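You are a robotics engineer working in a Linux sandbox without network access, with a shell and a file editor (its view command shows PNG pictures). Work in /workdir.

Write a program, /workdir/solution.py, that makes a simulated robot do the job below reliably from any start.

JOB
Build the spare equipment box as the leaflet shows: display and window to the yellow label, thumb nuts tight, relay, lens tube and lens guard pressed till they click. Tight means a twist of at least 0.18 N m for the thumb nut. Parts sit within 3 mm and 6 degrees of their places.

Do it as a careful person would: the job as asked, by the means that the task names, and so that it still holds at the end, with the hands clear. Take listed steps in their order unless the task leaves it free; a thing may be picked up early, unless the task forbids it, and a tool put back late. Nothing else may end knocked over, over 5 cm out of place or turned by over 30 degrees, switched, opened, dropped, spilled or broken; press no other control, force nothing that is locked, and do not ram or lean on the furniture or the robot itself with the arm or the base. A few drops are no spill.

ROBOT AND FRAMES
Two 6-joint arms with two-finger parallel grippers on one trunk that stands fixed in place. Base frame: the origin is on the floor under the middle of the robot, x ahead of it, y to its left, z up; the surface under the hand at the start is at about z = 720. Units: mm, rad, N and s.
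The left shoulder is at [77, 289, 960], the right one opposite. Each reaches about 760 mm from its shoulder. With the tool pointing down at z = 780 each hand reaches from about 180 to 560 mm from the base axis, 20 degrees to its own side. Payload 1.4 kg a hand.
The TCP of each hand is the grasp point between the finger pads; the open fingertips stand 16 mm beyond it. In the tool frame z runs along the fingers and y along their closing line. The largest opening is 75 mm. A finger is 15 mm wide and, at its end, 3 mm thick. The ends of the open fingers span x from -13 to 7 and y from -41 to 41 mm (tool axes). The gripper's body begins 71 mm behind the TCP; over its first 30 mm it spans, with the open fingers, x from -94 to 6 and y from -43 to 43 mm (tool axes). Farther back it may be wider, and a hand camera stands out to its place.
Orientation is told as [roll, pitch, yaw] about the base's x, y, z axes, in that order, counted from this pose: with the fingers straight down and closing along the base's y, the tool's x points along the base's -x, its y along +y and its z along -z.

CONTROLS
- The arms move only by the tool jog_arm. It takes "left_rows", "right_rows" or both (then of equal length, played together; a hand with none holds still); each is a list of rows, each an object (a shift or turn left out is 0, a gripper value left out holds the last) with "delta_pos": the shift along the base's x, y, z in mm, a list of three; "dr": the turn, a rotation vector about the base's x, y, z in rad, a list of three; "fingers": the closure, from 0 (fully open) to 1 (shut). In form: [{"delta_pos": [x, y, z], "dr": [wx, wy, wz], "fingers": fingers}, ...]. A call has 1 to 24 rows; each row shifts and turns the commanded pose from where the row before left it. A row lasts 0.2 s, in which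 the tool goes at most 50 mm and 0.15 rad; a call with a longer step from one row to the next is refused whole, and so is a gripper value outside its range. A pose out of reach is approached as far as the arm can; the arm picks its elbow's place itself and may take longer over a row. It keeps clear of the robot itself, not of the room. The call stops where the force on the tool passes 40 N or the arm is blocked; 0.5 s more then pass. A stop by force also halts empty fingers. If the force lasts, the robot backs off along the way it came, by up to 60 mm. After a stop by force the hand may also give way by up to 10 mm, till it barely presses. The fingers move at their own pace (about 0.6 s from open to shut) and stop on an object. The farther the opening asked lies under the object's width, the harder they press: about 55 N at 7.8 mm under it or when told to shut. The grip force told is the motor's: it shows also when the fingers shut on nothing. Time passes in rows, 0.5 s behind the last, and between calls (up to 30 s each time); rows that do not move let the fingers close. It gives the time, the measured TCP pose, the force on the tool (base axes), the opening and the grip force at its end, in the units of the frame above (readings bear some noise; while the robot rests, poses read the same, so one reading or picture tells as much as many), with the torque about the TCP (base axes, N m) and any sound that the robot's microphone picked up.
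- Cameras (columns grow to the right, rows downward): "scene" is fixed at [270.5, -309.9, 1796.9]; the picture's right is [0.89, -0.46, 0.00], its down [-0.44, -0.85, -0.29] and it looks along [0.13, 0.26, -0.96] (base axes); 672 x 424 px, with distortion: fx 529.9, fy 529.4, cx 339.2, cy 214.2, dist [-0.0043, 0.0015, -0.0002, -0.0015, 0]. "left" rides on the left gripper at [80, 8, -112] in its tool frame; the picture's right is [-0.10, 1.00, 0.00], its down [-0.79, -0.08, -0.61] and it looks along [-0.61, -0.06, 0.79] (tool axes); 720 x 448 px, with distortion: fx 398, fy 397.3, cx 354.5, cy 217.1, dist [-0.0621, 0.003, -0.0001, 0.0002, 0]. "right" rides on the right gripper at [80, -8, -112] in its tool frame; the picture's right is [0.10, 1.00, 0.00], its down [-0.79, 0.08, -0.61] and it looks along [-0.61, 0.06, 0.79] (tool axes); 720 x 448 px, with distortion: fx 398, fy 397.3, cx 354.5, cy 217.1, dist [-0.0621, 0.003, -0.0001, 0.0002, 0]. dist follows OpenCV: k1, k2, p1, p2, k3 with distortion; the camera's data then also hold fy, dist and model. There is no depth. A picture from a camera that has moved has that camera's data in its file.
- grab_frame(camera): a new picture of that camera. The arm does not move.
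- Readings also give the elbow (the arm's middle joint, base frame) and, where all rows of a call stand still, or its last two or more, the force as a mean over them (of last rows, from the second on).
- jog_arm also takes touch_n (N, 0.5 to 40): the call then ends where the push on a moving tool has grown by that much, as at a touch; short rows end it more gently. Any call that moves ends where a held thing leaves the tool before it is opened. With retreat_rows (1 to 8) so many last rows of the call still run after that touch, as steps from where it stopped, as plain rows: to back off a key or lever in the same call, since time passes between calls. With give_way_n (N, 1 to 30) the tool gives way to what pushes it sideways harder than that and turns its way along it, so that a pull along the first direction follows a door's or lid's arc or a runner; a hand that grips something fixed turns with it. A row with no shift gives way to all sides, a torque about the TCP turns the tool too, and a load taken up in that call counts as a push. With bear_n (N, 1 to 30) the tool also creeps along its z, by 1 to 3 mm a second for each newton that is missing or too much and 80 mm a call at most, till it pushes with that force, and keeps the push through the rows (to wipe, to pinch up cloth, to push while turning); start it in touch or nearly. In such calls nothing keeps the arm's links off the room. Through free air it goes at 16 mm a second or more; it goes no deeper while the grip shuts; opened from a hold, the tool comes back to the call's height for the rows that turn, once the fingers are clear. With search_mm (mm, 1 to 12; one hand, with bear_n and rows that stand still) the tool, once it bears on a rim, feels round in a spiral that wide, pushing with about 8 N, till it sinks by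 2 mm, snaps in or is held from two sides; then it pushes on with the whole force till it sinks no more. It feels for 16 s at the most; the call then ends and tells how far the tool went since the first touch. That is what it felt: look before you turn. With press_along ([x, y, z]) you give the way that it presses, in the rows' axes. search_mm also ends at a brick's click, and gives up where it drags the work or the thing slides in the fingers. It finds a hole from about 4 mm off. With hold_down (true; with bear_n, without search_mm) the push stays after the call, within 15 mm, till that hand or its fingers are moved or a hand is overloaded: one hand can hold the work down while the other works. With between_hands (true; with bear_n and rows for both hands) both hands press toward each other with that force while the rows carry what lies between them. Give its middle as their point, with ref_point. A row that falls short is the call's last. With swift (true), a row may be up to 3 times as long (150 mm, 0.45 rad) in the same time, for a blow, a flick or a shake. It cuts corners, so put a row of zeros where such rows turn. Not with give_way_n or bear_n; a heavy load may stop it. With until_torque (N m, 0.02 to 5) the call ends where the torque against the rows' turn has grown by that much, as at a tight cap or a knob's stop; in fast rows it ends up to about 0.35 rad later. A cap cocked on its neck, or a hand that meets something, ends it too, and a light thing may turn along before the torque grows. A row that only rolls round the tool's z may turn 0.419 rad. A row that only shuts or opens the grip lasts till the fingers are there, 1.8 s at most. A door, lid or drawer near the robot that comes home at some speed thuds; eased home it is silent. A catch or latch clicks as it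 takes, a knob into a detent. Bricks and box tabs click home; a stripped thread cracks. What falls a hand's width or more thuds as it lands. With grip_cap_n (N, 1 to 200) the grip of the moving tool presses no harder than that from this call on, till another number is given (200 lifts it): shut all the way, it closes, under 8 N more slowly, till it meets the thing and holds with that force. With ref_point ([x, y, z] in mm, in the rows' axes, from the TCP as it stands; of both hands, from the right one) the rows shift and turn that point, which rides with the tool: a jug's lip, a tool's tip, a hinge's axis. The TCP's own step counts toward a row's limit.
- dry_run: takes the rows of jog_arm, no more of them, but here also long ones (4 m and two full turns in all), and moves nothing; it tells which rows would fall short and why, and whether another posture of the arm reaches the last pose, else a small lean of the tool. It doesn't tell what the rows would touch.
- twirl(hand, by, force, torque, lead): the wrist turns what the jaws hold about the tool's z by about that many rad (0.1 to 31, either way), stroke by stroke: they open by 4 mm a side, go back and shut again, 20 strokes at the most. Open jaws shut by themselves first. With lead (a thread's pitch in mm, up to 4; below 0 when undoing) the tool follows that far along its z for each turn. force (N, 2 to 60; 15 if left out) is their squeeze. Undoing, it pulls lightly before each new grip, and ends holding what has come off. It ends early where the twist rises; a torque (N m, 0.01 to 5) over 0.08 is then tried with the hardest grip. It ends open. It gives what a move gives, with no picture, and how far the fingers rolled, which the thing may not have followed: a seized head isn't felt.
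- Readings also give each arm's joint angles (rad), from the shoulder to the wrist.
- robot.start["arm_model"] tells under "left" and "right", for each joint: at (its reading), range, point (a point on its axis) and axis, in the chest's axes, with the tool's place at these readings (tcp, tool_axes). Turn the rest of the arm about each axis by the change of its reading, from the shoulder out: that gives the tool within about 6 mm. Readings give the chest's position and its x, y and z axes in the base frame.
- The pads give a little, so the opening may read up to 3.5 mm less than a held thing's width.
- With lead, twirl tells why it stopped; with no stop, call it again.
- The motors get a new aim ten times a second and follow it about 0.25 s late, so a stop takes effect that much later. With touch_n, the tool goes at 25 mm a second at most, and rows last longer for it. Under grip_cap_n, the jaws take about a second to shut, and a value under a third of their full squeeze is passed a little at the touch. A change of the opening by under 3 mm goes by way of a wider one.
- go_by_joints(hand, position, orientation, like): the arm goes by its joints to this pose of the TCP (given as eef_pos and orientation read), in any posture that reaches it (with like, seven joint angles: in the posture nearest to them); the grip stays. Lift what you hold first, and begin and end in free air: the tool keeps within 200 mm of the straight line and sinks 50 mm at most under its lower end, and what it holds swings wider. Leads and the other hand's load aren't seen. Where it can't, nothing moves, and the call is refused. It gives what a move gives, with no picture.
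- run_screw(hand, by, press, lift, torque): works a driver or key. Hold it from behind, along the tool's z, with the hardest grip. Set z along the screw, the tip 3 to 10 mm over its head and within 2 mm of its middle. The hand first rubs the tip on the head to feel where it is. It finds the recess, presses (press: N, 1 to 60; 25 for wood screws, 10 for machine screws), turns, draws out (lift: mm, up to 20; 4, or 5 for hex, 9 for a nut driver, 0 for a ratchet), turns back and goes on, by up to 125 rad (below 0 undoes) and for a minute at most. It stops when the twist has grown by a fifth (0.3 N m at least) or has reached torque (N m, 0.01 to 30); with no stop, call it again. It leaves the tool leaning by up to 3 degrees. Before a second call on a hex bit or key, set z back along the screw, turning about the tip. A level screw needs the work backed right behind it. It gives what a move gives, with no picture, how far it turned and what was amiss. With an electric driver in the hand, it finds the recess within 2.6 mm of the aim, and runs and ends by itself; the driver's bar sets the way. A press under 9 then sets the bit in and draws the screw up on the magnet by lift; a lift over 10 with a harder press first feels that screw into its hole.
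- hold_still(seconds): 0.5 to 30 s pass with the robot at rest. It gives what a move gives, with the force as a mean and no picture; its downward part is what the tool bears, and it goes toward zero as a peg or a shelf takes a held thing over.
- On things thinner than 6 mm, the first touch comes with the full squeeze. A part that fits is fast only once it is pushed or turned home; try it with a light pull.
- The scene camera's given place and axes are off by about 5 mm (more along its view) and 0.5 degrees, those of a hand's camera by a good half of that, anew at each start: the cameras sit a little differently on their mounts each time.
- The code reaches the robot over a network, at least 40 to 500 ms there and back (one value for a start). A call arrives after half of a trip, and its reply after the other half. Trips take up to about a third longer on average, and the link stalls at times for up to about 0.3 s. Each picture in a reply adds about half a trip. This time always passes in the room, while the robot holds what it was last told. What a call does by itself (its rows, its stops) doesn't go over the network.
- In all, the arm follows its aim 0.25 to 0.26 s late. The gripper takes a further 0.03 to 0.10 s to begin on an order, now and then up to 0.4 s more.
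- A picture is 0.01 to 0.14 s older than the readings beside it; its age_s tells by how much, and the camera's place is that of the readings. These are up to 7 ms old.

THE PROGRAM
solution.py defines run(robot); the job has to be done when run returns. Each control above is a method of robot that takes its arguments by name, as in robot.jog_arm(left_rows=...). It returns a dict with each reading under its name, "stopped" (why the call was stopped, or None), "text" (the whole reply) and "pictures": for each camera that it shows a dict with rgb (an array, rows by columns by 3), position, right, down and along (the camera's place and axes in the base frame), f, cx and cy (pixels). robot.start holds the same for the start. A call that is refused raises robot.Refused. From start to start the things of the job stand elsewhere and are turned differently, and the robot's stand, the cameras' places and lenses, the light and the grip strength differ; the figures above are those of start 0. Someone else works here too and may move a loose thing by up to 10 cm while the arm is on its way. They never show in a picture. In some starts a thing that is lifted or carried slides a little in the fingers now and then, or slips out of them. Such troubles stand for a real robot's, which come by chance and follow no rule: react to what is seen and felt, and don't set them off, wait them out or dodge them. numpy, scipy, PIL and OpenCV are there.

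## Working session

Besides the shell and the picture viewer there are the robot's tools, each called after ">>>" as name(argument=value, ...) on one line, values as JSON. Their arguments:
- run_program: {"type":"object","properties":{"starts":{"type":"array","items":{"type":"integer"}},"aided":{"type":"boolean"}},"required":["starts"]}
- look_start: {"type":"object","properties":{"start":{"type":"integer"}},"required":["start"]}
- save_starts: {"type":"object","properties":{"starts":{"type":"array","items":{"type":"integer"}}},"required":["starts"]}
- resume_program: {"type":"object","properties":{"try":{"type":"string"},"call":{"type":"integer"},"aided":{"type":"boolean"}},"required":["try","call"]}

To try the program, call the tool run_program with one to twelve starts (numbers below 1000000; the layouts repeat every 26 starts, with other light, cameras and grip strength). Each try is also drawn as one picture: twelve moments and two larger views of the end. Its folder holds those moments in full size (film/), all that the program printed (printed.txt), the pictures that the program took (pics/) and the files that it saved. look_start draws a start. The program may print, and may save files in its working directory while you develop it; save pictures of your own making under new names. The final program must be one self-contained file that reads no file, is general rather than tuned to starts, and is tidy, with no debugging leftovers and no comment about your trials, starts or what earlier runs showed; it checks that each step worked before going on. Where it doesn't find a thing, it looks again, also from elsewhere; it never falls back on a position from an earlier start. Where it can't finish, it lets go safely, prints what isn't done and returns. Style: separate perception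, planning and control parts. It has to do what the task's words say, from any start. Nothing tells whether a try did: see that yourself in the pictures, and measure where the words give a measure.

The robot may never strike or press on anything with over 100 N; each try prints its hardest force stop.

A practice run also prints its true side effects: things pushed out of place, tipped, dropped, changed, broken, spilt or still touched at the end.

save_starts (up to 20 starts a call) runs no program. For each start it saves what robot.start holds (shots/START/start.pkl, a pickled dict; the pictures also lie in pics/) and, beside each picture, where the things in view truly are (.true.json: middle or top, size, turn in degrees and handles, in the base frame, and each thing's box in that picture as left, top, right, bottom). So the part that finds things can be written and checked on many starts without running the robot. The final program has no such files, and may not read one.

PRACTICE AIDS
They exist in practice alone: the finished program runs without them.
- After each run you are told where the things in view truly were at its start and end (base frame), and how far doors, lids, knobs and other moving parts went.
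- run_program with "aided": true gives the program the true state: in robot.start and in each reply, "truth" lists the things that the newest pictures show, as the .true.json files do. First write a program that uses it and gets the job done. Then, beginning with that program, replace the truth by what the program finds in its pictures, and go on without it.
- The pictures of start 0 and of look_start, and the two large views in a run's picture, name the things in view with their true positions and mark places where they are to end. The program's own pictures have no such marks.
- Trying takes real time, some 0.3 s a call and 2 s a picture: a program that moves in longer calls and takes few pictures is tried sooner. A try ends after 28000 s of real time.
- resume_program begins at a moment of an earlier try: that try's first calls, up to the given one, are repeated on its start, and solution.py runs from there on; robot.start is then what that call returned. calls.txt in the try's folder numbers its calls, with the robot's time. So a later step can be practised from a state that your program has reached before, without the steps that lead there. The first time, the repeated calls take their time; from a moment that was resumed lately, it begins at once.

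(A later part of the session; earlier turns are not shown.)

```bash
cd /workdir; cat src/p_hand.py src/q_watcher.py
```

```text
# ======================================================================================
# Control: one hand
# ======================================================================================

ROWS_PER_CALL = 24
# The longest step of a row: mm, rad.
LONGEST, FAST, CARRY, NEAR, SLOW = (49.5, 0.149), (45.0, 0.14), (32.0, 0.1), (16.0, 0.06), (4.0, 0.02)
LEAD_IN = np.array([0.012, 0, 0, 0, 0.01, 0.03])


class Trouble(Exception):
    """A step did not go as planned."""


def rows_between(a, b, pace):
    return max(norm(b.p - a.p) / pace[0], norm(vector_of(b.R @ a.R.T)) / pace[1])


def paced(path, pace):
    """Poses along path(0 to 1) that start and end softly and keep within the pace."""
    poses = [path(share) for share in np.linspace(0, 1, 9)]
    count = int(8 * 1.4 * max(rows_between(a, b, pace) for a, b in zip(poses, poses[1:]))) + 1
    times = np.arange(1, count + 1) / count
    return [path(share) for share in 0.3 * times + 0.7 * (1 - np.cos(np.pi * times)) / 2]


def eased(side, readings):
    """The readings after the first, with more rows wherever a nearly straight elbow would turn fast."""
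    joints = [inverse(side, reading) for reading in readings]
    elbows = [STRAIGHT_ELBOW if q is None else q[2] for q in joints]
    rows = []
    for a, b, before, after in zip(readings, readings[1:], elbows, elbows[1:]):
        count = int(abs(after - before) / 0.05) + 1 if min(before, after) < EASY_ELBOW else 1
        rows += [between(a, b, (n + 1) / count) for n in range(count)]
    return rows + rows[-1:] * (2 if min(elbows[-6:]) < EASY_ELBOW else 0)


class Hand:
    """Moves one arm. It is given true poses and works out the readings that belong to them."""

    def __init__(self, robot, side, belief):
        self.robot, self.side, self.belief = robot, side, belief
        self.thing, self.grip, self.seen_load, self.held_width, self.camera_twists = None, None, None, 0.0, []
        self.take(robot.start)
        self.command, self.parked, self.safe_level = self.read, False, 0.0

    def listen(self, reply):
        heard = "".join(line for line in reply["text"].splitlines() if "heard" in line)
        if self.thing:
            self.thing.clicks += heard.count("snap") + heard.count("click") - heard.count("pop")
        return reply

    def take(self, reply):
        self.read, self.joints = tool_of(self.side, reply), joints_of(self.side, reply)
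        self.opening = reply[self.side + "_opening"]
        self.belief.note_joints(self.side, self.joints)

    @property
    def tool(self):
        return self.belief.true_tool(self.side, self.read, self.joints)

    @property
    def load(self):
        """The held part's pose in the tool's frame."""
        return self.belief.mount(self.side) @ self.seen_load

    @property
    def carried(self):
        """The held part's pose."""
        return self.tool @ self.load

    def tool_for(self, pose):
        """The tool's pose at which the held part has this one."""
        return pose @ self.load.inv()

    def reading_for(self, tool):
        found = self.belief.joints_at(self.side, tool)
        return forward(self.side, found[1]) if found else self.read @ self.tool.inv() @ tool

    def jog(self, rows, **options):
        """Plays rows, after which the command is where the tool stands. Notices if the load has gone."""
        reply = self.listen(self.robot.jog_arm(**{self.side + "_rows": rows}, **options))
        self.take(reply)
        self.command, self.parked = self.read, False
        if self.thing and (self.opening < self.held_width - 4 or "left the tool" in (reply["stopped"] or "")):
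            thing, self.thing, pose = self.thing, None, self.carried
            self.belief.put(thing, upright(*pose(thing.shape.middle)[:2], yaw=pose.yaw), "lost")
            thing.misses = DOUBTED
            raise Trouble(f"the {thing.kind} slipped from the fingers")
        return reply

    def play(self, readings, fingers=None, **options):
        """Plays a row for each reading, or more where one would be too long. Gives the last reply."""
        poses = [self.command]
        for a, b in zip([self.command, *readings], readings):
            count = int(rows_between(a, b, LONGEST)) + 1
            poses += [between(a, b, (n + 1) / count) for n in range(count)]
        rows = [{"delta_pos": (b.p - a.p).tolist(), "dr": vector_of(b.R @ a.R.T).tolist()} for a, b in zip(poses, poses[1:])]
        if fingers is not None:
            rows[0]["fingers"] = float(np.clip(1 - fingers / FULL_OPENING, 0, 1))
        for first in range(0, len(rows), ROWS_PER_CALL):
            reply = self.jog(rows[first:first + ROWS_PER_CALL], **options)
            if reply["stopped"] or "out of reach" in reply["text"]:
                return reply
        if "bear_n" not in options:
            self.command = poses[-1]
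        return reply

    def line(self, start, tool, pace):
        """The readings for a straight move from the reading `start` to the true pose `tool`."""
        q = inverse(self.side, start)
        first = self.belief.true_tool(self.side, start, self.joints if q is None else q)
        return paced(lambda share: self.reading_for(between(first, tool, share)), pace)

    def swing(self, start, tool, pace):
        """The readings for a move in which the joints turn evenly."""
        a, b = inverse(self.side, start), inverse(self.side, self.reading_for(tool))
        if a is None or b is None:
            return self.line(start, tool, pace)
        return paced(lambda share: forward(self.side, a + share * (b - a)), pace)

    def glide(self, readings, fingers=None):
        """A move through free air. A stretched arm is moved gently and given time to come to rest."""
        reply = self.play(eased(self.side, [self.command, *readings]), fingers)
        if reply["stopped"] or norm(self.read.p - readings[-1].p) > 25:
            goal = inverse(self.side, readings[-1])
            if goal is not None and "out of reach" in reply["text"] and norm(self.read.p - readings[-1].p) < 60:
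                self.belief.barred[self.side].append(goal)
            if "robot's body" in reply["text"]:
                self.play([self.read.shifted((10, 0, 0))])
            raise Trouble(f"the {self.side} hand did not get to its place: {reply['stopped'] or 'out of reach'}")
        self.command = between(self.command, self.read, 0.6)

    def move(self, tool, pace=NEAR, fingers=None):
        self.glide(self.line(self.command, tool, pace), fingers)

    def stroke(self, goal, depth=0.0):
        """Comes down to the reading `goal` and on by depth, always from the same side, as the joints have play."""
        top = goal.raised(10)
        joints = inverse(self.side, top)
        if joints is None:
            raise Trouble(f"the {self.side} hand can't come down there")
        aside = forward(self.side, joints + LEAD_IN)
        rows = [self.command.raised(max(top.p[2] - self.command.p[2], 0))] * 2 + [aside, aside, between(aside, top, 0.6), top]
        rows += [goal.raised(height) for height in np.linspace(10, -depth, int(depth / 3.5) + 4)[1:]]
        return self.play(rows) if depth else self.glide(rows)

    def travel(self, ends, goal, fingers=None):
        """Up to the first end, across to the second and down to the goal."""
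        pace = CARRY if self.thing else FAST
        readings = self.line(self.command, ends[0], pace)
        readings += self.swing(readings[-1], ends[1], pace)
        self.safe_level = 0.0
        self.glide(readings + self.line(readings[-1], goal, pace), fingers)
        self.safe_level = goal.p[2]

    def rise(self, height):
        """Goes straight up by this height, or as far as the arm reaches."""
        for by in np.arange(height, 3, -6):
            if joints_for(self.belief, self.side, self.tool.raised(by)) is not None:
                return self.move(self.tool.raised(by))

    def press(self, force):
        """Presses down with this force, then takes most of the strain off the soft arm again."""
        self.play([self.command] * 10, bear_n=force)
        self.play([self.command.raised(force / 3)] * 2)
        self.command = self.read

    def set_fingers(self, opening, **options):
        return self.play([self.command] * 2, opening, **options)

    def picture(self):
        """Takes a picture. The camera's told pose is off by a steady twist, but else it is the newest reading."""
        data = self.listen(self.robot.grab_frame(camera=self.side))["pictures"][self.side]
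        told, camera = told_camera(data), self.read @ MOUNTS[self.side]
        self.camera_twists.append([*(camera.p - told.p), *vector_of(camera.R @ told.R.T)])
        self.read = told.moved(np.median(self.camera_twists, 0), told.p) @ MOUNTS[self.side].inv()
        picture = Picture(self.side, data, self.read, self.joints, self.opening)
        mask_gripper(picture, self.belief.mount(self.side))
        self.belief.aim(picture)
        return picture


# ======================================================================================
# Control: moving about and looking
# ======================================================================================

# Tool poses as polar_tool takes them: bearing, radius, height, tilt, roll.
PARK = (-0.9, 250, 980)
SURVEY_VIEWS = [(-1.0, 260, 970, 0, 0.3), (-0.65, 230, 980, 0, 0), (-0.3, 215, 950, -0.2, 0), (0.15, 230, 980, 0, 0),
                (0.5, 215, 950, -0.2, 0), (0.95, 230, 980, 0, 0), (0.9, 330, 930, 0.3, 0.6), (0.6, 380, 950, 0.25, 0),
                (0.6, 420, 910, 0, -1.3), (0.55, 520, 900, 0.55, 0), (0.1, 520, 900, 0.55, 0), (0.15, 420, 910, 0, 1.3),
                (0.1, 380, 950, 0.25, 0), (-0.35, 520, 900, 0.55, 0), (-0.45, 380, 950, 0.25, 0)]


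class Watcher:
    """Both hands and what their cameras have learnt of the table."""

    def __init__(self, robot):
        self.belief = Belief()
        self.hands = {side: Hand(robot, side, self.belief) for side in SIDES}
        self.clutter, self.table_colours, self.scans = Clutter(*np.zeros((2, *FLOOR.size[::-1]), np.uint8)), {}, 0

    def one(self, kind):
        return self.belief.of_kind(kind)[0]

    def room(self, without=None):
        clutter = self.clutter.round(self.belief.pose(without)(without.shape.corners)) if without else self.clutter
        return Room(clutter, {thing: self.belief.pose(thing) for thing in self.belief.standing([without])})

    def travel(self, hand, goal, opening=None):
        """Takes one hand to a pose in free air, with the other hand out of the way."""
        for other in self.hands.values():
            if other is not hand:
                self.park(other)
        self.cross(hand, goal, opening)

    def route(self, hand, goal, opening=None):
        load = hand.load(hand.thing.shape.skin) if hand.thing else ()
        return plan_route(self.belief, self.room(), hand.side, hand.tool, goal, max(hand.opening, opening or 0), load)

    def cross(self, hand, goal, opening=None):
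        ends = self.route(hand, goal, opening)
        if ends is None:
            raise Trouble("there is no clear way for the arm")
        hand.travel(ends, goal, opening)

    def park(self, hand):
        if not hand.parked:
            self.cross(hand, polar_tool(hand.side, *PARK))
            hand.parked = True

    def look(self, hand, ignored=()):
        """Takes a picture and learns from it; a second one if it agrees badly. Gives it and each seen part's score."""
        for last in (False, True):
            picture, kept = hand.picture(), (self.belief.mean.copy(), self.belief.cov.copy())
            picture.table = self.table_colours.get(hand.side)
            held = [(hand.thing.shape, picture.pose @ hand.seen_load)] if hand.thing else []
            scores = self.belief.observe(picture, held, ignored)
            if last or overall(scores) > 0.3 or sum(count for _, count in scores.values()) < 50:
                break
            self.belief.mean, self.belief.cov = kept
            self.belief.shake(hand.side, 3)
        for thing, (score, count) in scores.items():
            thing.misses = 0 if score > 0.4 else thing.misses + (score < 0.2 and count > 25)
        if hand.thing:
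            hand.seen_load = picture.pose.inv() @ follow_load(picture, hand.thing.shape, picture.pose @ hand.seen_load).pose
        return picture, scores

    def confirm(self, hand, thing):
        """Gives a picture that shows a part where it is believed to be, or within some millimetres of that."""
        for least in (0.3, 0.36):
            picture, scores = self.look(hand)
            score, count = scores.get(thing, (0, 0))
            if score > least or count < 10:
                return picture
            self.belief.loosen(self.belief.assembly() if thing.kind == "bracket" else [thing], 2.0, 1.5)
        thing.misses = DOUBTED
        raise Trouble(f"the {thing.kind} is not where it was")

    def looks_from(self, views, ignored=()):
        """Takes a picture from each free viewpoint to which there is a clear way, as far as pictures are asked for."""
        for side, tool in views:
            if not self.room().hand_blockers(side, tool, 0) and self.route(self.hands[side], tool):
                self.travel(self.hands[side], tool, 0)
                yield self.look(self.hands[side], ignored)[0]

    def scan(self):
        """Pictures of the whole table from both hands, each time from somewhat other bearings."""
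        turn, self.scans = 0.15 * np.sin(2.0 * self.scans), self.scans + 1
        return list(self.looks_from((side, polar_tool(side, bearing + turn, *rest)) for side in SIDES for bearing, *rest in SURVEY_VIEWS))

    def survey(self):
        """Learns the hands' errors, the places of the parts and what else stands on the table."""
        for _ in range(3):
            pictures = self.scan()
            self.table_colours = {side: table_colour([p for p in pictures if p.side == side]) for side in SIDES}
            for picture in pictures:
                picture.table = self.table_colours[picture.side]
            if map_table(self.belief, pictures):
                break
        else:
            raise Trouble("the bracket is not to be found")
        self.clutter = Clutter(*clutter_map(pictures, self.belief.placed(self.belief.standing())))
        for thing in self.belief.standing():
            self.face(thing, pictures)
        if any(thing.where == "lost" for thing in self.belief.things):
            self.search_table()
            self.clutter = Clutter(*clutter_map(pictures, self.belief.placed(self.belief.standing())))

    def search_table(self):
        """Looks over the whole table again for the parts that are lost."""
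        lost = [thing for thing in self.belief.things if thing.where == "lost"]
        pictures = self.scan()
        for thing in lost:
            fit = locate(self.belief, pictures, thing, WORK_AREA, LOW_LEVELS)
            if fit.weight > FOUND:
                self.adopt(thing, fit.pose, pictures)

    def seek(self, thing, radius=110.0):
        """Looks for a part round the place where it was, from several sides, and else all over the table."""
        centre, pictures = footing(thing.kind, self.belief.pose(thing)), []
        grid = Grid(centre[:2] - radius - thing.shape.radius, centre[:2] + radius + thing.shape.radius)
        ignored = self.belief.assembly() if thing.kind == "bracket" else [thing]
        for picture in self.looks_from(viewpoints(self.belief, centre)[:5], ignored):
            pictures.append(picture)
            if len(pictures) > 1:
                fit = locate(self.belief, pictures, thing, grid, levels_near(self.belief, thing), seats_for(self.belief, thing))
                if fit.weight > (0.5 if len(pictures) < 4 else FOUND):
                    return self.adopt(thing, fit.pose, pictures)
        thing.where, thing.misses = "lost", 0
        self.search_table()

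    def adopt(self, thing, pose, pictures):
        """Takes a part to be at a pose where these pictures show it. The bracket takes along what is built on it."""
        old = self.belief.pose(thing)
        if thing.kind == "bracket":
            self.belief.move_assembly(upright(*pose.p, old.yaw + wrap(pose.yaw - old.yaw, np.pi)))
        else:
            self.belief.put(thing, right_way_round(pictures, thing.kind, pose, old, self.belief.placed(self.belief.standing([thing]))))
        self.belief.observe(pictures[-1])
        self.face(thing, pictures)

    def face(self, thing, pictures):
        """Makes sure on which side a part has its front, if it has one, and looks from there if need be."""
        def evidence_in(some):
            return front_evidence(list(some), thing.kind, self.belief.pose(thing), self.belief.placed(self.belief.standing([thing])))

        if thing.kind in FRONTS and thing.lie is None:
            evidence = evidence_in(pictures)
            for view in side_views(self.belief, self.belief.pose(thing))[:5]:
                if abs(evidence) < 1.5:
                    evidence += evidence_in(self.looks_from([view]))
            if abs(evidence) < 0.5:
                thing.misses = DOUBTED
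            elif evidence < 0:
                self.belief.turn_round(thing)

    def find_strays(self):
        """Seeks each loose part that has fallen or has failed to show where it was believed to be."""
        for thing in self.belief.things:
            if thing.where in ("lost", "table") and thing.misses >= DOUBTED:
                self.seek(thing)
        self.need("bracket")

    def need(self, kind):
        """Makes sure that a loose part of this kind is known."""
        for thing in sorted(self.belief.of_kind(kind), key=lambda thing: thing.where != "table"):
            if thing.where == "lost":
                self.seek(thing)
            if thing.where == "table":
                return
        raise Trouble(f"the {kind} is not to be found")
```

```bash
cd /workdir; cat src/r_builder.py src/s_steps.py src/n_leaflet.py
```

```text
# ======================================================================================
# Control: taking and leaving parts
# ======================================================================================

class Mover(Watcher):
    """Takes parts and puts them elsewhere on the table."""

    def reach_for(self, thing, grip):
        """Brings the open fingers round a part, looking on the way."""
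        hand = self.hands[grip.side]
        self.travel(hand, lifted(self.belief, hand.side, grip.tool, grip.tool.p[2] + grip.clear + 30) or grip.tool.raised(grip.clear), grip.opening)
        pictures = [self.confirm(hand, thing)]
        hand.move(followed(grip, self.belief.pose(thing)).raised(grip.clear))
        pictures.append(self.confirm(hand, thing))
        pose = self.belief.pose(thing)
        if shows_foot(pictures, thing.kind, pose, self.belief.placed(self.belief.standing([thing]))):
            self.belief.put(thing, end_for_end(thing.kind, pose))
            raise Trouble(f"the {thing.kind} stands on its head")
        hand.move(followed(grip, pose))
        return hand

    def grasp(self, thing, grip):
        """Shuts the fingers on a part and learns how it sits in them."""
        hand = self.reach_for(thing, grip)
        self.look(hand)
        hand.set_fingers(0)
        if abs(hand.opening - grip.hold.width + 1) > 4:
            hand.set_fingers(grip.opening)
            thing.misses = DOUBTED
            raise Trouble(f"the fingers missed the {thing.kind}")
        self.belief.loosen([thing], 1.5, 1.5)
        picture, _ = self.look(hand)
        hand.thing, hand.seen_load, hand.held_width = thing, picture.pose.inv() @ self.belief.pose(thing), hand.opening
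        hand.grip, thing.where = grip, "held"
        return hand

    def pick(self, thing, grip):
        hand = self.grasp(thing, grip)
        thing.clicks = min(thing.clicks, 0)
        hand.rise(20)
        return hand

    def let_go(self, hand, pose, where, opening):
        """Opens the fingers; the part is then taken to be at this pose."""
        thing, hand.thing = hand.thing, None
        self.belief.put(thing, pose, where, *((0.7, 0.5) if where == "built" else (2.0, 1.5)))
        hand.set_fingers(opening)

    def put_down(self, move):
        hand, had_fallen = self.hands[move.pick.side], move.thing.lie is not None
        self.travel(hand, landing(self.belief, self.room(), move, hand.load).raised(20))
        self.look(hand)
        tool = landing(self.belief, self.room(), move, hand.load)
        hand.move(tool.raised(3))
        hand.move(tool.raised(-1.5), SLOW)
        self.let_go(hand, Pose((*hand.carried.p[:2], move.pose.p[2]), move.pose.R), "table", move.place.opening)
        hand.rise(move.place.clear + 11)
        score, count = self.look(hand)[1].get(move.thing, (0, 0))
        if had_fallen or (score < 0.4 and count > 8):
            self.seek(move.thing, 60.0)
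        for thing in self.belief.things:
            if had_fallen and thing.where == "lost":
                thing.misses = DOUBTED

    def carry(self, move):
        """Takes a part to another spot on the table; or, if parts are in the way there, one of those."""
        for other in in_the_way(self.room(move.thing), move):
            return self.clear_away(other, [move.pose(move.thing.shape.corners * 1.3)], [move.thing])
        self.pick(move.thing, move.pick)
        self.put_down(move)

    def set_aside(self, hand):
        """Puts what a hand holds down on a free spot, the way it was taken up."""
        self.put_down(return_move(self.belief, self.room(), hand.thing, hand.grip))

    def make_way(self, thing, picks, reserved=(), busy=()):
        """Clears away a part that keeps the fingers from this one."""
        for grip in picks:
            if grip.blockers and can_be_freed(grip) and grip.blockers.isdisjoint(busy):
                return self.clear_away(min(grip.blockers, key=lambda other: other.shape.radius), reserved, (*busy, thing))
        raise Trouble(f"the {thing.kind} is out of reach")

    def clear_away(self, thing, reserved=(), busy=()):
        room = self.room(thing)
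        picks = picks_for(self.belief, room, thing)
        move = table_move(self.belief, room, thing, picks, reserved=reserved)
        if move:
            self.carry(move)
        else:
            self.make_way(thing, picks, reserved, busy)

    def draw_bracket(self):
        """Pulls the bracket by a stud to where the hands reach it well, once the way and the place are clear."""
        bracket = self.one("bracket")
        for _ in range(12):
            self.find_strays()
            drag = plan_drag(self.belief, self.room(bracket), bracket)
            poses = drag.poses if drag else [self.belief.pose(bracket)]
            blockers = hemmed_in(self.belief, self.clutter, poses[-1]) | (drag.blockers if drag else set())
            for thing in sorted(blockers, key=lambda other: self.belief.pose(other).p[0]):
                self.clear_away(thing, swept(poses))
            if not drag:
                return
            if not blockers:
                self.pull(bracket, drag)

    def pull(self, bracket, drag):
        hand = self.reach_for(bracket, drag.grips[0])
        bracket.misses = DOUBTED
        hand.set_fingers(0, grip_cap_n=18)
        try:
            readings = [hand.command]
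            for grip in drag.grips[1:]:
                goal = hand.reading_for(grip.tool)
                readings += [between(readings[-1], goal, share) for share in (0.5, 1)]
            if not hand.play(eased(hand.side, readings))["stopped"]:
                behind = np.clip((readings[-1].p - hand.read.p) * (1, 1, 0), -25, 25)
                hand.play([hand.command.shifted(behind * share) for share in (0.25, 0.5, 0.75, 1)])
            hand.move(hand.tool, SLOW)
        finally:
            hand.set_fingers(drag.grips[-1].opening, grip_cap_n=200)
        stud = np.array([*drag.grips[0].hold.at, 0])
        pose = min(drag.poses, key=lambda pose: norm(pose(stud) - hand.tool(PINCH)))
        self.belief.put(bracket, pose.shifted((hand.tool(PINCH) - pose(stud)) * (1, 1, 0)))
        bracket.misses = DOUBTED
        hand.rise(90)
        self.seek(bracket, 50)


# ======================================================================================
# Control: the steps of the job
# ======================================================================================

SEATED = 2.5
# Readings of the twist on a nut, which hold the wrist's friction: where it begins to bear, enough, aimed at.
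NUT_BEARS, NUT_TIGHT, NUT_AIM = 0.2, 0.29, 0.36


class Builder(Mover):
    """Fits the parts in the leaflet's order and checks each of them."""

    def __init__(self, robot):
        super().__init__(robot)
        self.todo = [seat for step in LEAFLET for seat in step]

    def build(self):
        self.persist(self.survey)
        self.persist(self.draw_bracket)
        while self.todo:
            self.persist(self.fit, self.todo[0])
            done = self.todo.pop(0)
            if done.finish == "screw" and self.todo[0].finish != "screw":
                for seat in LEAFLET[-2]:
                    self.persist(self.fit, seat)

    def persist(self, step, *arguments, tries=7):
        """Runs a step, and after a mishap of any kind, a refused call too, frees the hands and runs it again."""
        for left in reversed(range(tries)):
            try:
                self.free_hands()
                return step(*arguments)
            except Exception as trouble:
                if not left:
                    raise Trouble(str(trouble)) from trouble

    def free_hands(self):
        for hand in self.hands.values():
            hand.rise(hand.safe_level - hand.tool.p[2])
            if hand.thing:
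                self.set_aside(hand)

    def stand_clear(self):
        self.free_hands()
        for hand in self.hands.values():
            self.park(hand)

    def fit(self, seat):
        """Puts a part on its seat, or takes hold of the one that is there, and makes it fast."""
        self.find_strays()
        thing = occupant(self.belief, seat)
        hand = self.retake(thing, seat) if thing else self.insert(seat)
        thing = hand.thing
        if seat.finish == "screw":
            self.screw(hand, seat)
        else:
            self.push_home(hand, seat)
        hand.rise(max(seat.entry, hand.grip.clear) + 10)
        self.check_seated(hand, thing, seat)

    def bring(self, seat):
        """Stands up and moves parts until one for this seat can be taken straight to it. Gives that move."""
        for _ in range(10):
            self.find_strays()
            self.need(seat.kind)
            pose = seat_pose(self.belief, seat)
            move, thing, picks = next_move(self.belief, self.room, seat, pose)
            if move and move.pose is pose:
                return move
            if move:
                self.carry(move)
            else:
                self.make_way(thing, picks)
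        raise Trouble(f"the {seat.kind} can't be brought to its place")

    def retake(self, thing, seat):
        grips = seat_grips(self.belief, self.room(thing), thing, seat, self.belief.pose(thing), 25.0)
        if not grips:
            raise Trouble(f"the {thing.kind} on its seat is out of reach")
        return self.grasp(thing, min(grips.values(), key=lambda grip: grip.cost))

    def insert(self, seat):
        """Takes a part to its seat and lets it in past the rim."""
        move = self.bring(seat)
        hand = self.pick(move.thing, move.pick)
        hand.grip.opening = move.place.opening
        pose = nearest_fit(seat.kind, move.pose, (move.place.tool @ hand.load).yaw)
        self.travel(hand, hand.tool_for(pose.raised(seat.entry + 22)))
        score, count = self.look(hand)[1].get(self.one("bracket"), (0, 0))
        if score < 0.2 and count > 25:
            self.one("bracket").misses = DOUBTED
            raise Trouble("the bracket is not where it was")
        self.enter(hand, seat)
        return hand

    def over(self, hand, seat, height):
        """The tool's pose with its load at this height over the seat."""
        return hand.tool_for(nearest_fit(seat.kind, seat_pose(self.belief, seat), hand.carried.yaw).raised(height))

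    def height(self, hand, seat):
        return float(hand.carried.p[2] - seat_pose(self.belief, seat).p[2])

    def enter(self, hand, seat):
        """Strokes down until the load is past the rim. Each stroke is rehearsed in the air first.

        If the first strokes fail, the later ones try a ring round the aim."""
        for attempt in range(10):
            aside = rot_z(2.4 * attempt) @ (1.2 * (attempt > 2), 0, 0)
            for depth in (0, 11):
                hand.stroke(hand.reading_for(self.over(hand, seat, seat.entry + 3).shifted(aside)), depth)
                self.look(hand)
            if self.height(hand, seat) < seat.entry - 2.5 and (seat.finish == "screw" or self.sink(hand, seat)):
                return
        raise Trouble(f"the {seat.kind} did not go in")

    def lower(self, hand, seat, height, pace=SLOW, **options):
        """Goes straight down to this height, keeping the level push that the arm has."""
        start = hand.tool
        first = hand.reading_for(start)
        push = (hand.command.p - first.p) * (1, 1, 0)
        hand.play([reading.shifted(push) for reading in hand.line(first, start.raised(height - self.height(hand, seat)), pace)], **options)

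    def sink(self, hand, seat):
        """Lowers the load onto its seat. If it hangs on the way, lifts it out again and gives False."""
        if self.height(hand, seat) > 10:
            self.lower(hand, seat, 6, (8.0, 0.02), touch_n=15)
        if self.height(hand, seat) < 13:
            self.lower(hand, seat, -4)
        self.belief.loosen(self.belief.assembly(), 0.7, 0.3)
        self.look(hand)
        if self.height(hand, seat) < (SEATED if seat.finish == "rest" else seat.entry - 2.5):
            return True
        hand.move(hand.tool.raised(seat.entry + 4 - self.height(hand, seat)))
        return False

    def push_home(self, hand, seat):
        """Presses a part that has to click until it has, and lets go of the load on its seat."""
        thing = hand.thing
        for force in (20, 26, 30) if seat.finish == "click" else ():
            if thing.clicks < 1:
                hand.press(force)
                self.belief.loosen(self.belief.assembly(), 0.7, 0.3)
                self.look(hand)
        if seat.finish == "rest" and self.height(hand, seat) > SEATED and not self.sink(hand, seat):
            self.enter(hand, seat)
        height = self.height(hand, seat)
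        pose = nearest_fit(seat.kind, seat_pose(self.belief, seat), hand.carried.yaw)
        self.let_go(hand, pose.raised(height * (height > SEATED)), "built", hand.grip.opening)
        if seat.finish == "click" and thing.clicks < 1:
            raise Trouble(f"the {thing.kind} did not click")

    def check_seated(self, hand, thing, seat):
        """Looks whether the part that was let go stands on its seat. Till then it counts as loose."""
        thing.where = "table"
        self.confirm(hand, thing)
        if occupant(self.belief, seat) is not thing:
            thing.misses = DOUBTED
            raise Trouble(f"the {thing.kind} is not on its seat")
        thing.where = "built"

    def screw(self, hand, seat):
        """Rolls the held nut down its stud stroke by stroke, till the twist rises and it can be tightened."""
        if self.height(hand, seat) > NUT_REST + 1:
            self.lower(hand, seat, NUT_REST - 2)
        nut, base, height = hand.thing, seat_pose(self.belief, seat), np.clip(self.height(hand, seat), 0, NUT_REST)
        bears, hand.thing = nut.twist > NUT_TIGHT, None
        self.belief.put(nut, base.raised(height), "built", 0.7, 0.5)
        low, high = roll_range(self.belief, hand.side, base)
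        try:
            for stroke in range(int((NUT_REST + 3) / NUT_PITCH * 2 * np.pi / (high - low))):
                if bears and self.tighten(hand, nut):
                    nut.z = base.p[2]
                    return
                start = roll_angle(hand.side, hand.tool, base)
                bears = bool(self.roll(hand, nut, low, 1.5, until_torque=NUT_BEARS)["stopped"])
                nut.z = max(nut.z - NUT_PITCH * (start - roll_angle(hand.side, hand.tool, base)) / (2 * np.pi), base.p[2])
                self.regrip(hand, nut, min(high, low + 1.6) if bears else high, look=bears or stroke % 3 == 0)
            raise Trouble("the nut does not get tight")
        finally:
            hand.set_fingers(NUT_OPENING)

    def roll(self, hand, nut, to, press=0.0, **options):
        """Rolls the hand round the nut to an angle from the arm's bearing."""
        pose = self.belief.pose(nut).raised(-press)
        start = roll_angle(hand.side, hand.tool, pose)
        angles = np.linspace(start, to, int(abs(to - start) / 0.14) + 2)[1:]
        return hand.play([hand.reading_for(nut_tool(hand.side, pose, angle)) for angle in angles], **options)

    def regrip(self, hand, nut, to, look):
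        hand.set_fingers(NUT_OPENING)
        self.roll(hand, nut, to)
        if look:
            self.belief.loosen(self.belief.assembly(), 0.5, 0.3)
            self.look(hand)
        hand.set_fingers(0)
        if abs(hand.opening - HOLDS["nut"][0].width + 1) > 4:
            nut.where, nut.misses = "table", DOUBTED
            raise Trouble("the fingers missed the nut")

    def tighten(self, hand, nut):
        """Turns on in small steps, reading the twist at rest after each. Gives whether it got high enough."""
        pose, twists = self.belief.pose(nut), [0.0]
        for angle in roll_angle(hand.side, hand.tool, pose) - 0.06 * np.arange(1, 14):
            twists.append(hand.play([hand.reading_for(nut_tool(hand.side, pose, angle))] * 3)[hand.side + "_moment"][2])
            if min(twists[-2:]) > NUT_AIM:
                break
        nut.twist = max(map(min, twists, twists[1:]))
        return nut.twist > NUT_TIGHT


def work(builder):
    try:
        builder.build()
        twists = ", ".join(f"{nut.twist:.2f}" for nut in builder.belief.of_kind("nut"))
        print(f"The box is built. Relay, lens tube and lens guard clicked; the nuts were tightened to {twists} N m.")
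    except Trouble as trouble:
        print(f"Stopped: {trouble}. Not fitted: {', '.join(seat.kind for seat in builder.todo)}.")
    try:
        builder.persist(builder.stand_clear, tries=3)
    except Trouble as trouble:
        print(f"The hands could not be taken clear: {trouble}.")


def run(robot):
    work(Builder(robot))
# ======================================================================================
# Planning: the leaflet
# ======================================================================================

@dataclass(frozen=True)
class Seat:
    """A part's place on another one, how far above it the two first meet, and how it is made fast."""
    kind: str
    base: str
    at: tuple
    entry: float
    finish: str = "rest"


LEAFLET = [
    [Seat("damper", "bracket", (x, y, 20.0), 82.0) for x, y in STUDS],
    [Seat("plate", "bracket", (0.0, 0.0, 35.0), 67.0)],
    [Seat("gauge", "plate", (*GAUGE_SEAT, 4.4), 9.0)],
    [Seat("relay", "plate", (*RELAY_SEAT, 4.4), 9.0, "click")],
    [Seat("cell", "plate", (*CELL_SEAT, 4.4), 10.0)],
    [Seat("drier", "plate", (*DRIER_SEAT, 4.4), 10.0)],
    [Seat("tube", "gauge", (0.0, 0.0, 35.4), 6.5, "click")],
    [Seat("sleeve", "bracket", (x, y, 39.5), 62.5) for x, y in STUDS],
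    [Seat("hood", "bracket", (0.0, 0.0, HOOD_SEAT_Z), 16.5)],
    [Seat("nut", "bracket", (x, y, 88.5), 13.5, "screw") for x, y in STUDS],
    [Seat("guard", "tube", (0.0, 0.0, 16.4), 7.5, "click")],
]


def seat_pose(belief, seat):
    return belief.pose(belief.of_kind(seat.base)[0]) @ Pose(seat.at)


def nearest_fit(kind, pose, yaw):
    """Of all turns in which the part sits right at this pose, the one nearest to yaw."""
    turn = 0.0 if kind in ORIENTED else yaw - pose.yaw
    return pose @ Pose(R=rot_z(turn - wrap(turn, np.pi) if kind == "relay" else turn))


def seats_for(belief, thing):
    """The poses at which a loose part would lie had it fallen into a seat of its kind."""
    seats = [seat for step in LEAFLET for seat in step if seat.kind == thing.kind and belief.of_kind(seat.base)[0] in belief.assembly()]
    return [seat_pose(belief, seat).raised(rise) for seat in seats if occupant(belief, seat) in (None, thing)
            for rise in ((0,) if seat.finish == "rest" else (0, 5))]


def occupant(belief, seat):
    """The part that stands in this seat, past its rim and turned the right way, or None."""
    goal = seat_pose(belief, seat)
    for thing in belief.of_kind(seat.kind):
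        pose = belief.pose(thing)
        if (thing in belief.standing() and thing.lie is None and norm((pose.p - goal.p)[:2]) < 3.5 and -4 < pose.p[2] - goal.p[2] < seat.entry
                and abs(wrap(pose.yaw - nearest_fit(seat.kind, goal, pose.yaw).yaw)) < 0.1):
            return thing
    return None


def seat_grips(belief, room, thing, seat, pose, rise):
    """By their keys, the grips with which a part can be held at this pose on its seat and made fast there."""
    grips = grips_at(belief, room, thing, pose, BUILD_TILTS, RELEASE_GAPS, rise)
    sides = [side for side in SIDES if seat.finish != "screw" or can_roll(belief, side, pose, 0.0)]
    return best_by_key([grip for grip in grips if grip.side in sides])


def next_move(belief, room_without, seat, pose):
    """The next move towards filling a seat at this pose, or None; the part it is about, and its grips."""
    options = []
    for thing in sorted((t for t in belief.of_kind(seat.kind) if t.where == "table"), key=lambda t: norm(belief.pose(t).p - pose.p)):
        room = room_without(thing)
        if thing.lie is None:
            move, picks = seating_move(belief, room, thing, pose, seat_grips(belief, room, thing, seat, pose, seat.entry + 25))
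        else:
            move, picks = righting_move(belief, room, thing)
        options.append((move, thing, picks))
        if move and move.pose is pose:
            return options[-1]
    return max(options, key=lambda option: (bool(option[0]), bool(option[2])))
```

```bash
cd /workdir; cat src/l_grips.py; tail -40 runs/035_start138/log.txt | cut -c1-220
```

```text
# ======================================================================================
# Planning: grips
# ======================================================================================

@dataclass(frozen=True)
class Hold:
    """Where a part can be pinched. The fingers stay above `floor` and go `ahead` of the point `at`.

    `across` is their closing line, if only one fits."""
    width: float
    floor: float
    across: float = None
    at: tuple = (0.0, 0.0)
    cost: float = 0.0
    ahead: float = 0.0


ALONG_X, ALONG_Y = 0.0, np.pi / 2
HOLDS = {
    "damper": [Hold(20, 3.5)],
    "sleeve": [Hold(14, 22), Hold(14, 31, cost=0.5)],
    "nut": [Hold(25, 4.5)],
    "cell": [Hold(14, 14)],
    "drier": [Hold(18, 14)],
    "relay": [Hold(18, 14, ALONG_Y), Hold(24, 14, ALONG_X, ahead=3.5)],
    "tube": [Hold(16, 7)],
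    "guard": [Hold(26, 3.5)],
    "gauge": [Hold(39.5, 18, ALONG_Y)],
    "plate": [Hold(46.7, 6.5, ALONG_Y, GAUGE_SEAT)],
    "hood": [Hold(14, 53, ALONG_Y, (0.0, HOOD_HANDLE_Y)), Hold(44, 53, ALONG_X, (0.0, HOOD_HANDLE_Y), cost=0.5)],
    "bracket": [Hold(5, 27, at=stud) for stud in STUDS],
}
# Holds that serve only to move a part on the table.
SPARE_HOLDS = {
    "gauge": [Hold(69.3, 18, ALONG_X, cost=2), Hold(9.5, 37, cost=5)],
    "plate": [Hold(23.4, 6.5, at=DRIER_SEAT, cost=2), Hold(19.6, 6.5, at=CELL_SEAT, cost=2),
              Hold(3.5, 6.5, ALONG_X, (-36.8, -26.0), 4), Hold(3.5, 6.5, ALONG_X, (36.8, -26.0), 4)],
}
ORIENTED = ("plate", "gauge", "hood")
TILTS = np.radians([0, 10, 20, 28, 35, 41, 46, *range(50, 69, 2)])
BUILD_TILTS = TILTS[:1]
# Tilts a quarter turn apart at which both the camera and the gripper's body clear the table.
TIPPED = {np.radians(a): np.radians(b) for a, b in ((52, -38), (-38, 52))}
LOWEST_PINCH = 11.5
NUT_REST, NUT_PITCH, NUT_OPENING = 6.0, 1.0, 35.0
HEADINGS = np.radians(np.arange(-105, 106, 15))
# For a part that can't be taken otherwise: how deep the fingers go at the least, their tilts and their headings.
ALL_ROUND = [*TILTS, *-TILTS[1:5]], np.radians(np.arange(-112, 113, 8))
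FAR_OUT = np.radians(np.arange(50, 70)), np.radians(np.arange(-24, 25, 3))
LAST_RESORTS = [(9.0, *ALL_ROUND), (9.0, *FAR_OUT), (7.0, *FAR_OUT), (5.5, *FAR_OUT)]
PICK_GAPS, RELEASE_GAPS = (10.0, 6.5, 4.0), (5.0, 3.0)


@dataclass
class Grip:
    """A hand's way to hold a part at one pose. `clear` is how far the hand must rise to be over the part."""
    side: str
    hold: Hold
    tilt: float
    heading: float
    pose: Pose
    tool: Pose
    opening: float
    clear: float
    blockers: set
    cost: float
    key: tuple


def holds_at(kind, pose):
    """The frame in which a part at this pose has its holds, and the holds. The frame leans as the part does."""
    if not toppled(pose):
        return pose, HOLDS[kind]
    level = levelled(kind, pose)
    on_head = level.lean > 2
    x, y, _ = level.R[:, 0 if on_head else 2]
    frame = upright(*footing(kind, level), np.arctan2(y, x))
    length, width, height = np.ptp(frame.inv()(level(SHAPES[kind].corners)), axis=0)
    floor = max(height / 2, LOWEST_PINCH) - 9.5
    holds = [Hold(width, floor)] if on_head and HOLDS[kind][0].across is None else [
        Hold(width, floor, ALONG_Y), Hold(length, floor, ALONG_X, cost=0 if on_head else 4)]
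    return pose @ level.inv() @ frame, [hold for hold in holds if hold.width < FULL_OPENING - 4]


def grip_tool(hold, frame, heading, tilt):
    lean = tipping(UP, frame.R[:, 2]) if frame.lean > 1e-3 else np.eye(3)
    axes = lean @ tool_axes(heading, tilt)
    height = hold.floor + 7 * np.cos(tilt) + 6.5 * abs(np.sin(tilt))
    return Pose(frame((*hold.at, height)) + lean @ rot_z(heading)[:, 0] * hold.ahead - axes @ PINCH, axes)


def make_grip(belief, room, thing, pose, side, hold, heading, tilt, tool, gaps, rise):
    """This grip with its best opening, or None if the arm can't take it and rise from it.

    Two grips with the same key hold a part in the same way. A part whose middle lies off the closing line is apt to swing."""
    joints = [joints_for(belief, side, tool.raised(z)) for z in (0, rise)]
    if any(q is None for q in joints):
        return None
    bend = min(q[2] for q in joints) - STRAIGHT_ELBOW
    lever = abs(np.cross(pose(thing.shape.middle) - tool(PINCH), tool.R[:, 1])[2]) * (thing.kind == "plate")
    cost = hold.cost + lever / 10 + 3 * abs(tilt) + 0.3 * joints[0][5] ** 2 + abs(joints[0][4]) + 6 * max(0.55 - bend, 0)
    key = side, hold, tilt, round(np.degrees(heading - pose.yaw)) % 360 if thing.kind in ORIENTED else 0
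    clear = pose(thing.shape.corners)[:, 2].max() - tool(one_finger())[:, 2].min() + 4
    if hand_touches(side, tool, hold.width + 3, thing.shape, pose):
        return None
    best, when_shut = None, room.blockers(tool(finger_points(hold.width)), FINGER_MARGIN)
    for number, gap in enumerate(gaps):
        opening = min(hold.width + 2 * gap, FULL_OPENING)
        blockers = room.hand_blockers(side, tool, opening) | when_shut
        if FIXED not in blockers and not hand_touches(side, tool, opening, thing.shape, pose):
            hindrance = 10 * len(blockers) + np.sqrt(room.clutter.grazed(tool(finger_points(opening))))
            grip = Grip(side, hold, tilt, heading, pose, tool, opening, clear, blockers, cost + number + hindrance, key)
            best = grip if best is None or grip.cost < best.cost else best
            if not hindrance:
                break
    return best


def headings_for(side, hold, frame, turns=HEADINGS):
    if hold.across is None:
        return polar_of(side, frame((*hold.at, 0)))[0] + turns
    return frame.yaw + hold.across + np.array([-1, 1]) * np.pi / 2


def grips_with(belief, room, thing, pose, holds, tilts, gaps, rise, turns=HEADINGS, most=3):
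    """The grips with these holds, the best first: for each heading, the first tilts that the arm can take."""
    frame, grips = holds_at(thing.kind, pose)[0], []
    for side, hold in itertools.product(SIDES, holds):
        for heading in headings_for(side, hold, frame, turns):
            made = (make_grip(belief, room, thing, pose, side, hold, heading, tilt, grip_tool(hold, frame, heading, tilt), gaps, rise)
                    for tilt in tilts)
            grips += itertools.islice(filter(None, made), most)
    return sorted(grips, key=lambda grip: grip.cost)


def grips_at(belief, room, thing, pose, tilts=TILTS, gaps=PICK_GAPS, rise=50.0):
    """The plain grips that can take the part at this pose or leave it there, the best first."""
    return grips_with(belief, room, thing, pose, holds_at(thing.kind, pose)[1], tilts, gaps, rise)


def can_be_freed(grip):
    return all(other.where == "table" and other.kind != "bracket" for other in grip.blockers)


def picks_for(belief, room, thing):
    """The grips that can take a part where it is, the best first.

    One that is hemmed in, or at the end of the arm's reach, is tried in more ways and with the very fingertips."""
    pose = belief.pose(thing)
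    frame, holds = holds_at(thing.kind, pose)
    holds = holds + ([] if toppled(pose) else SPARE_HOLDS.get(thing.kind, []))
    top = frame.inv()(pose(thing.shape.hulls[0]))[:, 2].max()
    grips = grips_at(belief, room, thing, pose)
    for depth, tilts, turns in LAST_RESORTS:
        if any(map(can_be_freed, grips)):
            break
        tips = [replace(hold, floor=max(hold.floor, top - depth), ahead=-2.0) for hold in holds]
        grips = grips_with(belief, room, thing, pose, holds if thing.kind in ORIENTED else tips, tilts, PICK_GAPS, 30.0, turns, None)
    return grips


def tipping_grips(belief, room, thing, pose):
    """The grips with which a toppled part can be tipped a quarter turn towards upright, the best first."""
    frame, holds = holds_at(thing.kind, pose)
    grips = []
    for side, hold, tilt in itertools.product(SIDES, holds, TIPPED):
        for heading in headings_for(side, hold, frame):
            tool = grip_tool(hold, frame, heading, tilt)
            quarter = tool_axes(heading, TIPPED[tilt]) @ tool.R.T
            after = head_up(thing.kind, resting(thing.kind, quarter @ pose.R, np.zeros(3)))
            if after.lean < levelled(thing.kind, pose).lean - 0.7:
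                tool = tool.shifted(max(LOWEST_PINCH - after(thing.shape.middle)[2], 0) * quarter[2])
                grips.append(make_grip(belief, room, thing, pose, side, hold, heading, tilt, tool, PICK_GAPS, 40.0))
    return sorted(filter(None, grips), key=lambda grip: grip.cost)


def followed(grip, pose):
    """The tool's pose for a grip when the part is at this pose instead of the planned one."""
    if grip.hold.across is None:
        return grip.tool.shifted(pose((*grip.hold.at, 0)) - grip.pose((*grip.hold.at, 0)))
    return pose @ grip.pose.inv() @ grip.tool


def nut_tool(side, pose, angle):
    """The tool's pose on a nut, rolled by an angle from the arm's bearing."""
    return grip_tool(HOLDS["nut"][0], pose.raised(0.5), polar_of(side, pose.p)[0] + angle, 0.0)


def roll_angle(side, tool, pose):
    """The angle by which a tool on a nut is rolled from the arm's bearing."""
    return wrap(np.arctan2(-tool.R[1, 0], -tool.R[0, 0]) - polar_of(side, pose.p)[0])


def can_roll(belief, side, pose, angle):
    joints = joints_for(belief, side, nut_tool(side, pose.raised(NUT_REST), angle))
    return joints is not None and joints[2] > STRAIGHT_ELBOW + 0.2


def roll_range(belief, side, pose):
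    """The least and the greatest angle to which the hand can roll round a nut at this pose."""
    def limit(angles):
        return max(itertools.takewhile(lambda angle: can_roll(belief, side, pose, angle), angles), key=abs, default=angles[0])

    return limit(np.linspace(-0.4, -1.6, 13)), limit(np.linspace(0.4, 1.6, 13))


def best_by_key(grips):
    return {grip.key: grip for grip in reversed(grips) if not grip.blockers}


# ======================================================================================
# Planning: carrying a part
# ======================================================================================

SPOT_GRID = Grid((230, -680), (710, 640), 12).points.reshape(-1, 2)
EASY_REACH, UPRIGHT_REACH = (260.0, 450.0), 462.0


@dataclass
class Move:
    """One hand takes a part with one grip and leaves it at a pose with the matching one."""
    thing: Thing
    pick: Grip
    place: Grip
    pose: Pose


def free_spots(room, thing, giver, takers, reserved, near, crowd=(), most=14):
    """Places on the table for a part, within the giver's reach and as near to a taker as may be.

    The way there from `near` had best not cross the clutter, and the spot be free of the small parts in `crowd`."""
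    radius, way = thing.shape.radius, SPOT_GRID - near[:2]
    spare = room.clearance(reserved)[floor_cells(SPOT_GRID)] - radius
    berth = room.clutter.berth[floor_cells(near[:2] + np.linspace(0, 1, 15)[:, None, None] * way)]
    reach = {side: np.linalg.norm(SPOT_GRID - ARM_BASE[side][:2], axis=1) for side in SIDES}
    awkward = {side: np.abs(r - np.clip(r, *EASY_REACH)) for side, r in reach.items()}
    beyond = reach[giver] > max(polar_of(giver, near)[1], UPRIGHT_REACH) + 30
    onward = np.minimum.reduce([awkward[side] for side in takers])
    cost = (100 * beyond + 20 * (onward > 30) + onward / 10 + awkward[giver] / 40
            + np.maximum(min(45, 900 / radius + 15) - spare, 0) / 5 + np.linalg.norm(way, axis=1) / 200
            + np.maximum(np.minimum(berth[0], radius + 15) - berth.min(0), 0) / 6
            + sum(1.5 * (np.linalg.norm(SPOT_GRID - place[:2], axis=1) < radius + 12) for place in crowd))
    spots = []
    for n in np.argsort(cost):
        if spare[n] > 10 and all(norm(SPOT_GRID[n] - spot) > 35 for spot in spots):
            spots.append(SPOT_GRID[n])
            if len(spots) == most:
                break
    return spots


def table_places(belief, room, thing, pick, spot, tilt):
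    """The ways in which a part held with this grip can be put down at a spot with this tilt, the best first."""
    load = pick.tool.inv() @ pick.pose
    for turn in sorted(HEADINGS, key=abs):
        heading = polar_of(pick.side, spot)[0] + turn
        there = resting(thing.kind, tool_axes(heading, tilt) @ load.R, np.array([*spot, TABLE_Z]))
        place = make_grip(belief, room, thing, there, pick.side, pick.hold, heading, tilt, there @ load.inv(), RELEASE_GAPS[:1], 50.0)
        if place and not place.blockers:
            yield Move(thing, pick, place, there)


def table_move(belief, room, thing, picks, suits=None, takers=SIDES, reserved=(), tipped=False):
    """A move with one of these grips to a free spot, and to a pose that suits what comes next; or None.

    For a large part, small ones may have to be cleared from that spot. A part that does not rest on the table may hide another."""
    pose, among = belief.pose(thing), room.tidied() if is_large(thing.kind) else room
    if thing.z > TABLE_Z + 3 or thing.lie is not None:
        reserved = [*reserved, pose(thing.shape.corners)]
    crowd = [place.p for other, place in room.poses.items() if other not in among.poses]
    for pick in sorted(best_by_key(picks).values(), key=lambda grip: grip.cost + 4 * (grip.side not in takers))[:5]:
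        for spot in free_spots(among, thing, pick.side, takers, reserved, pose.p, crowd):
            for move in table_places(belief, among, thing, pick, spot, TIPPED[pick.tilt] if tipped else pick.tilt):
                if suits is None or suits(among, head_up(thing.kind, move.pose)):
                    return move
                if pick.hold.across is None and thing.kind not in ORIENTED and not toppled(move.pose):
                    break
    return None


def in_the_way(room, move):
    """The parts that keep a part from being put down as planned."""
    floor = move.pose(move.thing.shape.skin) * (1, 1, 0) + (TABLE_Z + 6) * UP
    return (room.blockers(floor, BODY_MARGIN) | room.hand_blockers(move.place.side, move.place.tool, move.place.opening)) - {FIXED}


def return_move(belief, room, thing, grip):
    """The move that puts a held part on a free spot the way it was taken up; or else back where it was."""
    spots = free_spots(room, thing, grip.side, [grip.side], (), grip.pose.p, most=30)
    moves = (move for spot in spots for move in table_places(belief, room, thing, grip, spot, grip.tilt))
    return next(moves, Move(thing, grip, grip, grip.pose))


def landing(belief, room, move, load):
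    """The tool's pose that puts a held part down as planned; or leaning, if it has swung so far that the hand can't make up for it."""
    kind, place = move.thing.kind, move.place
    for share in (1, 0.5, 0):
        tool = resting(kind, between(place.tool @ load, move.pose, share).R, footing(kind, move.pose)) @ load.inv()
        if joints_for(belief, place.side, tool) is not None and FIXED not in room.hand_blockers(place.side, tool, place.opening):
            break
    return tool


def righting_move(belief, room, thing):
    """The next move towards standing a part up that leans or has toppled, or None; and the grips that were thought of."""
    def can_go_on(among, pose):
        return not toppled(pose) or best_by_key(tipping_grips(belief, among, thing, pose))

    move = table_move(belief, room, thing, tipping_grips(belief, room, thing, belief.pose(thing)), can_go_on, tipped=True)
    picks = picks_for(belief, room, thing)
    return move or table_move(belief, room, thing, picks, can_go_on) or table_move(belief, room, thing, picks), picks


def seating_move(belief, room, thing, pose, places):
    """The next move towards one of these grips on a seat at this pose, or None; and the grips that were thought of."""
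    def can_go_on(among, there):
        return (min(polar_of(side, there.p)[1] for side in takers) < UPRIGHT_REACH + 60
                and set(places) & set(best_by_key(grips_at(belief, among, thing, there, BUILD_TILTS))))

    picks, takers = picks_for(belief, room, thing), {grip.side for grip in places.values()}
    moves = [Move(thing, pick, places[key], pose) for key, pick in best_by_key(picks).items() if key in places]
    if moves:
        return min(moves, key=lambda move: move.pick.cost + move.place.cost), picks
    return places and (table_move(belief, room, thing, picks, can_go_on, takers) or table_move(belief, room, thing, picks)), picks


[387 791s] fit Seat(gauge (0.0, -26.0, 4.4))
[387 791s]  seek gauge#6
[387 791s]   park left
[388 797s]     ~ jog_a r 24 [-40.9 -30.5 135.1]  at [228.6, -334.3, 944.3] F [0.5, 0.6, -1.1] M [-0.04, 0.01, -0.07] op 8.7  
[389 799s]     ~ jog_a r 6 [  6.8  -4.4 -30.1]  at [235.3, -336.3, 915.6] F [-1.1, -1.6, 0.3] M [-0.02, 0.06, 0.02] op 8.7  
[390 799s]     look nut#18:0.60/54[-0.4 -0.8] guard#20:0.30/10 relay#7:0.85/54 nut#17:0.71/20[163.9 -93.9] | low:  tool [ 233.4 -333.9  912.7]
[390 799s]   park left
[391 805s]     ~ jog_a r 20 [13.  74.1 -3.5]  at [248.9, -266.0, 911.8] F [1.3, 0.0, -0.2] M [-0.04, 0.04, 0.02] op 8.7  
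[392 805s]     look guard#20:0.90/59 nut#18:0.39/50[-0.4 -0.9] relay#7:0.88/54 damper#4:0.98/6[-1.  0.] | low:  tool [ 248.9 -263.7  911.9]
[392 805s]   park right
[393 820s]      ~ jog_a r 11 [ -33.5 -225.1   70.7]  at [216.4, -490.5, 981.6] F [-1.6, 2.1, -2.2] M [0.0, 0.01, 0.02] op 8.7  
[394 826s]     ~ jog_a l 24 [ 240.  -439.9  -17.6]  at [446.7, 67.8, 964.0] F [2.2, -0.8, 1.5] M [0.03, 0.05, -0.06] op 0.0  
[395 830s]     ~ jog_a l 16 [-232.3 -281.2  -68. ]  at [217.6, -213.2, 896.9] F [2.2, -8.5, 0.9] M [0.03, -0.02, 0.04] op 0.0  
[396 830s]     look guard#20:0.93/41 relay#7:0.87/54 nut#18:0.72/43[-0.4 -0.9] cell#8:0.91/5[-1.2  0.2] | low:  tool [ 224.8 -196.2  880.3]
[396 830s]   park right
[397 848s]     ~ jog_a l 12 [121.3  23.1 -31.8]  at [340.1, -189.7, 865.2] F [-4.5, 4.0, 0.0] M [-0.01, 0.02, 0.02] op 0.0  
[398 848s]     look guard#20:0.91/61 relay#7:0.74/72 nut#18:0.76/48[-0.4 -0.8] nut#17:0.72/44[-0.1  0. ] | low:  tool [ 343.2 -173.9  853.3]
[398 848s]   adopt gauge#6 P([ 144.9 -389.9  778.7] y172 LEAN172) [pic pic pic pic]
[398 848s]    face gauge#6 [pic pic pic pic]
[398 848s]  bring Seat(gauge (0.0, -26.0, 4.4))
[398 848s]   TROUBLE the gauge is out of reach 
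[398 848s] fit Seat(gauge (0.0, -26.0, 4.4))
[398 848s]  bring Seat(gauge (0.0, -26.0, 4.4))
[398 848s]   TROUBLE the gauge is out of reach 
[398 848s] fit Seat(gauge (0.0, -26.0, 4.4))
[398 848s]  bring Seat(gauge (0.0, -26.0, 4.4))
[398 848s]   TROUBLE the gauge is out of reach 
[398 848s] fit Seat(gauge (0.0, -26.0, 4.4))
[398 848s]  bring Seat(gauge (0.0, -26.0, 4.4))
[398 848s]   TROUBLE the gauge is out of reach 
[398 848s] fit Seat(gauge (0.0, -26.0, 4.4))
[398 848s]  bring Seat(gauge (0.0, -26.0, 4.4))
[398 848s]   TROUBLE the gauge is out of reach 
[398 848s] fit Seat(gauge (0.0, -26.0, 4.4))
[398 848s]  bring Seat(gauge (0.0, -26.0, 4.4))
[398 848s]   TROUBLE the gauge is out of reach 
[398 848s] park left
[399 876s]    ~ jog_a l 24 [ 68.5 582.3 113.7]  at [406.8, 390.6, 977.2] F [4.7, 1.3, 1.7] M [0.0, 0.01, 0.0] op 0.0  
[400 879s]    ~ jog_a l 14 [-198.5  116.6    1.6]  at [209.9, 508.8, 979.3] F [1.6, 1.5, 0.2] M [-0.03, 0.04, -0.01] op 0.0  
[400 879s] park right
```

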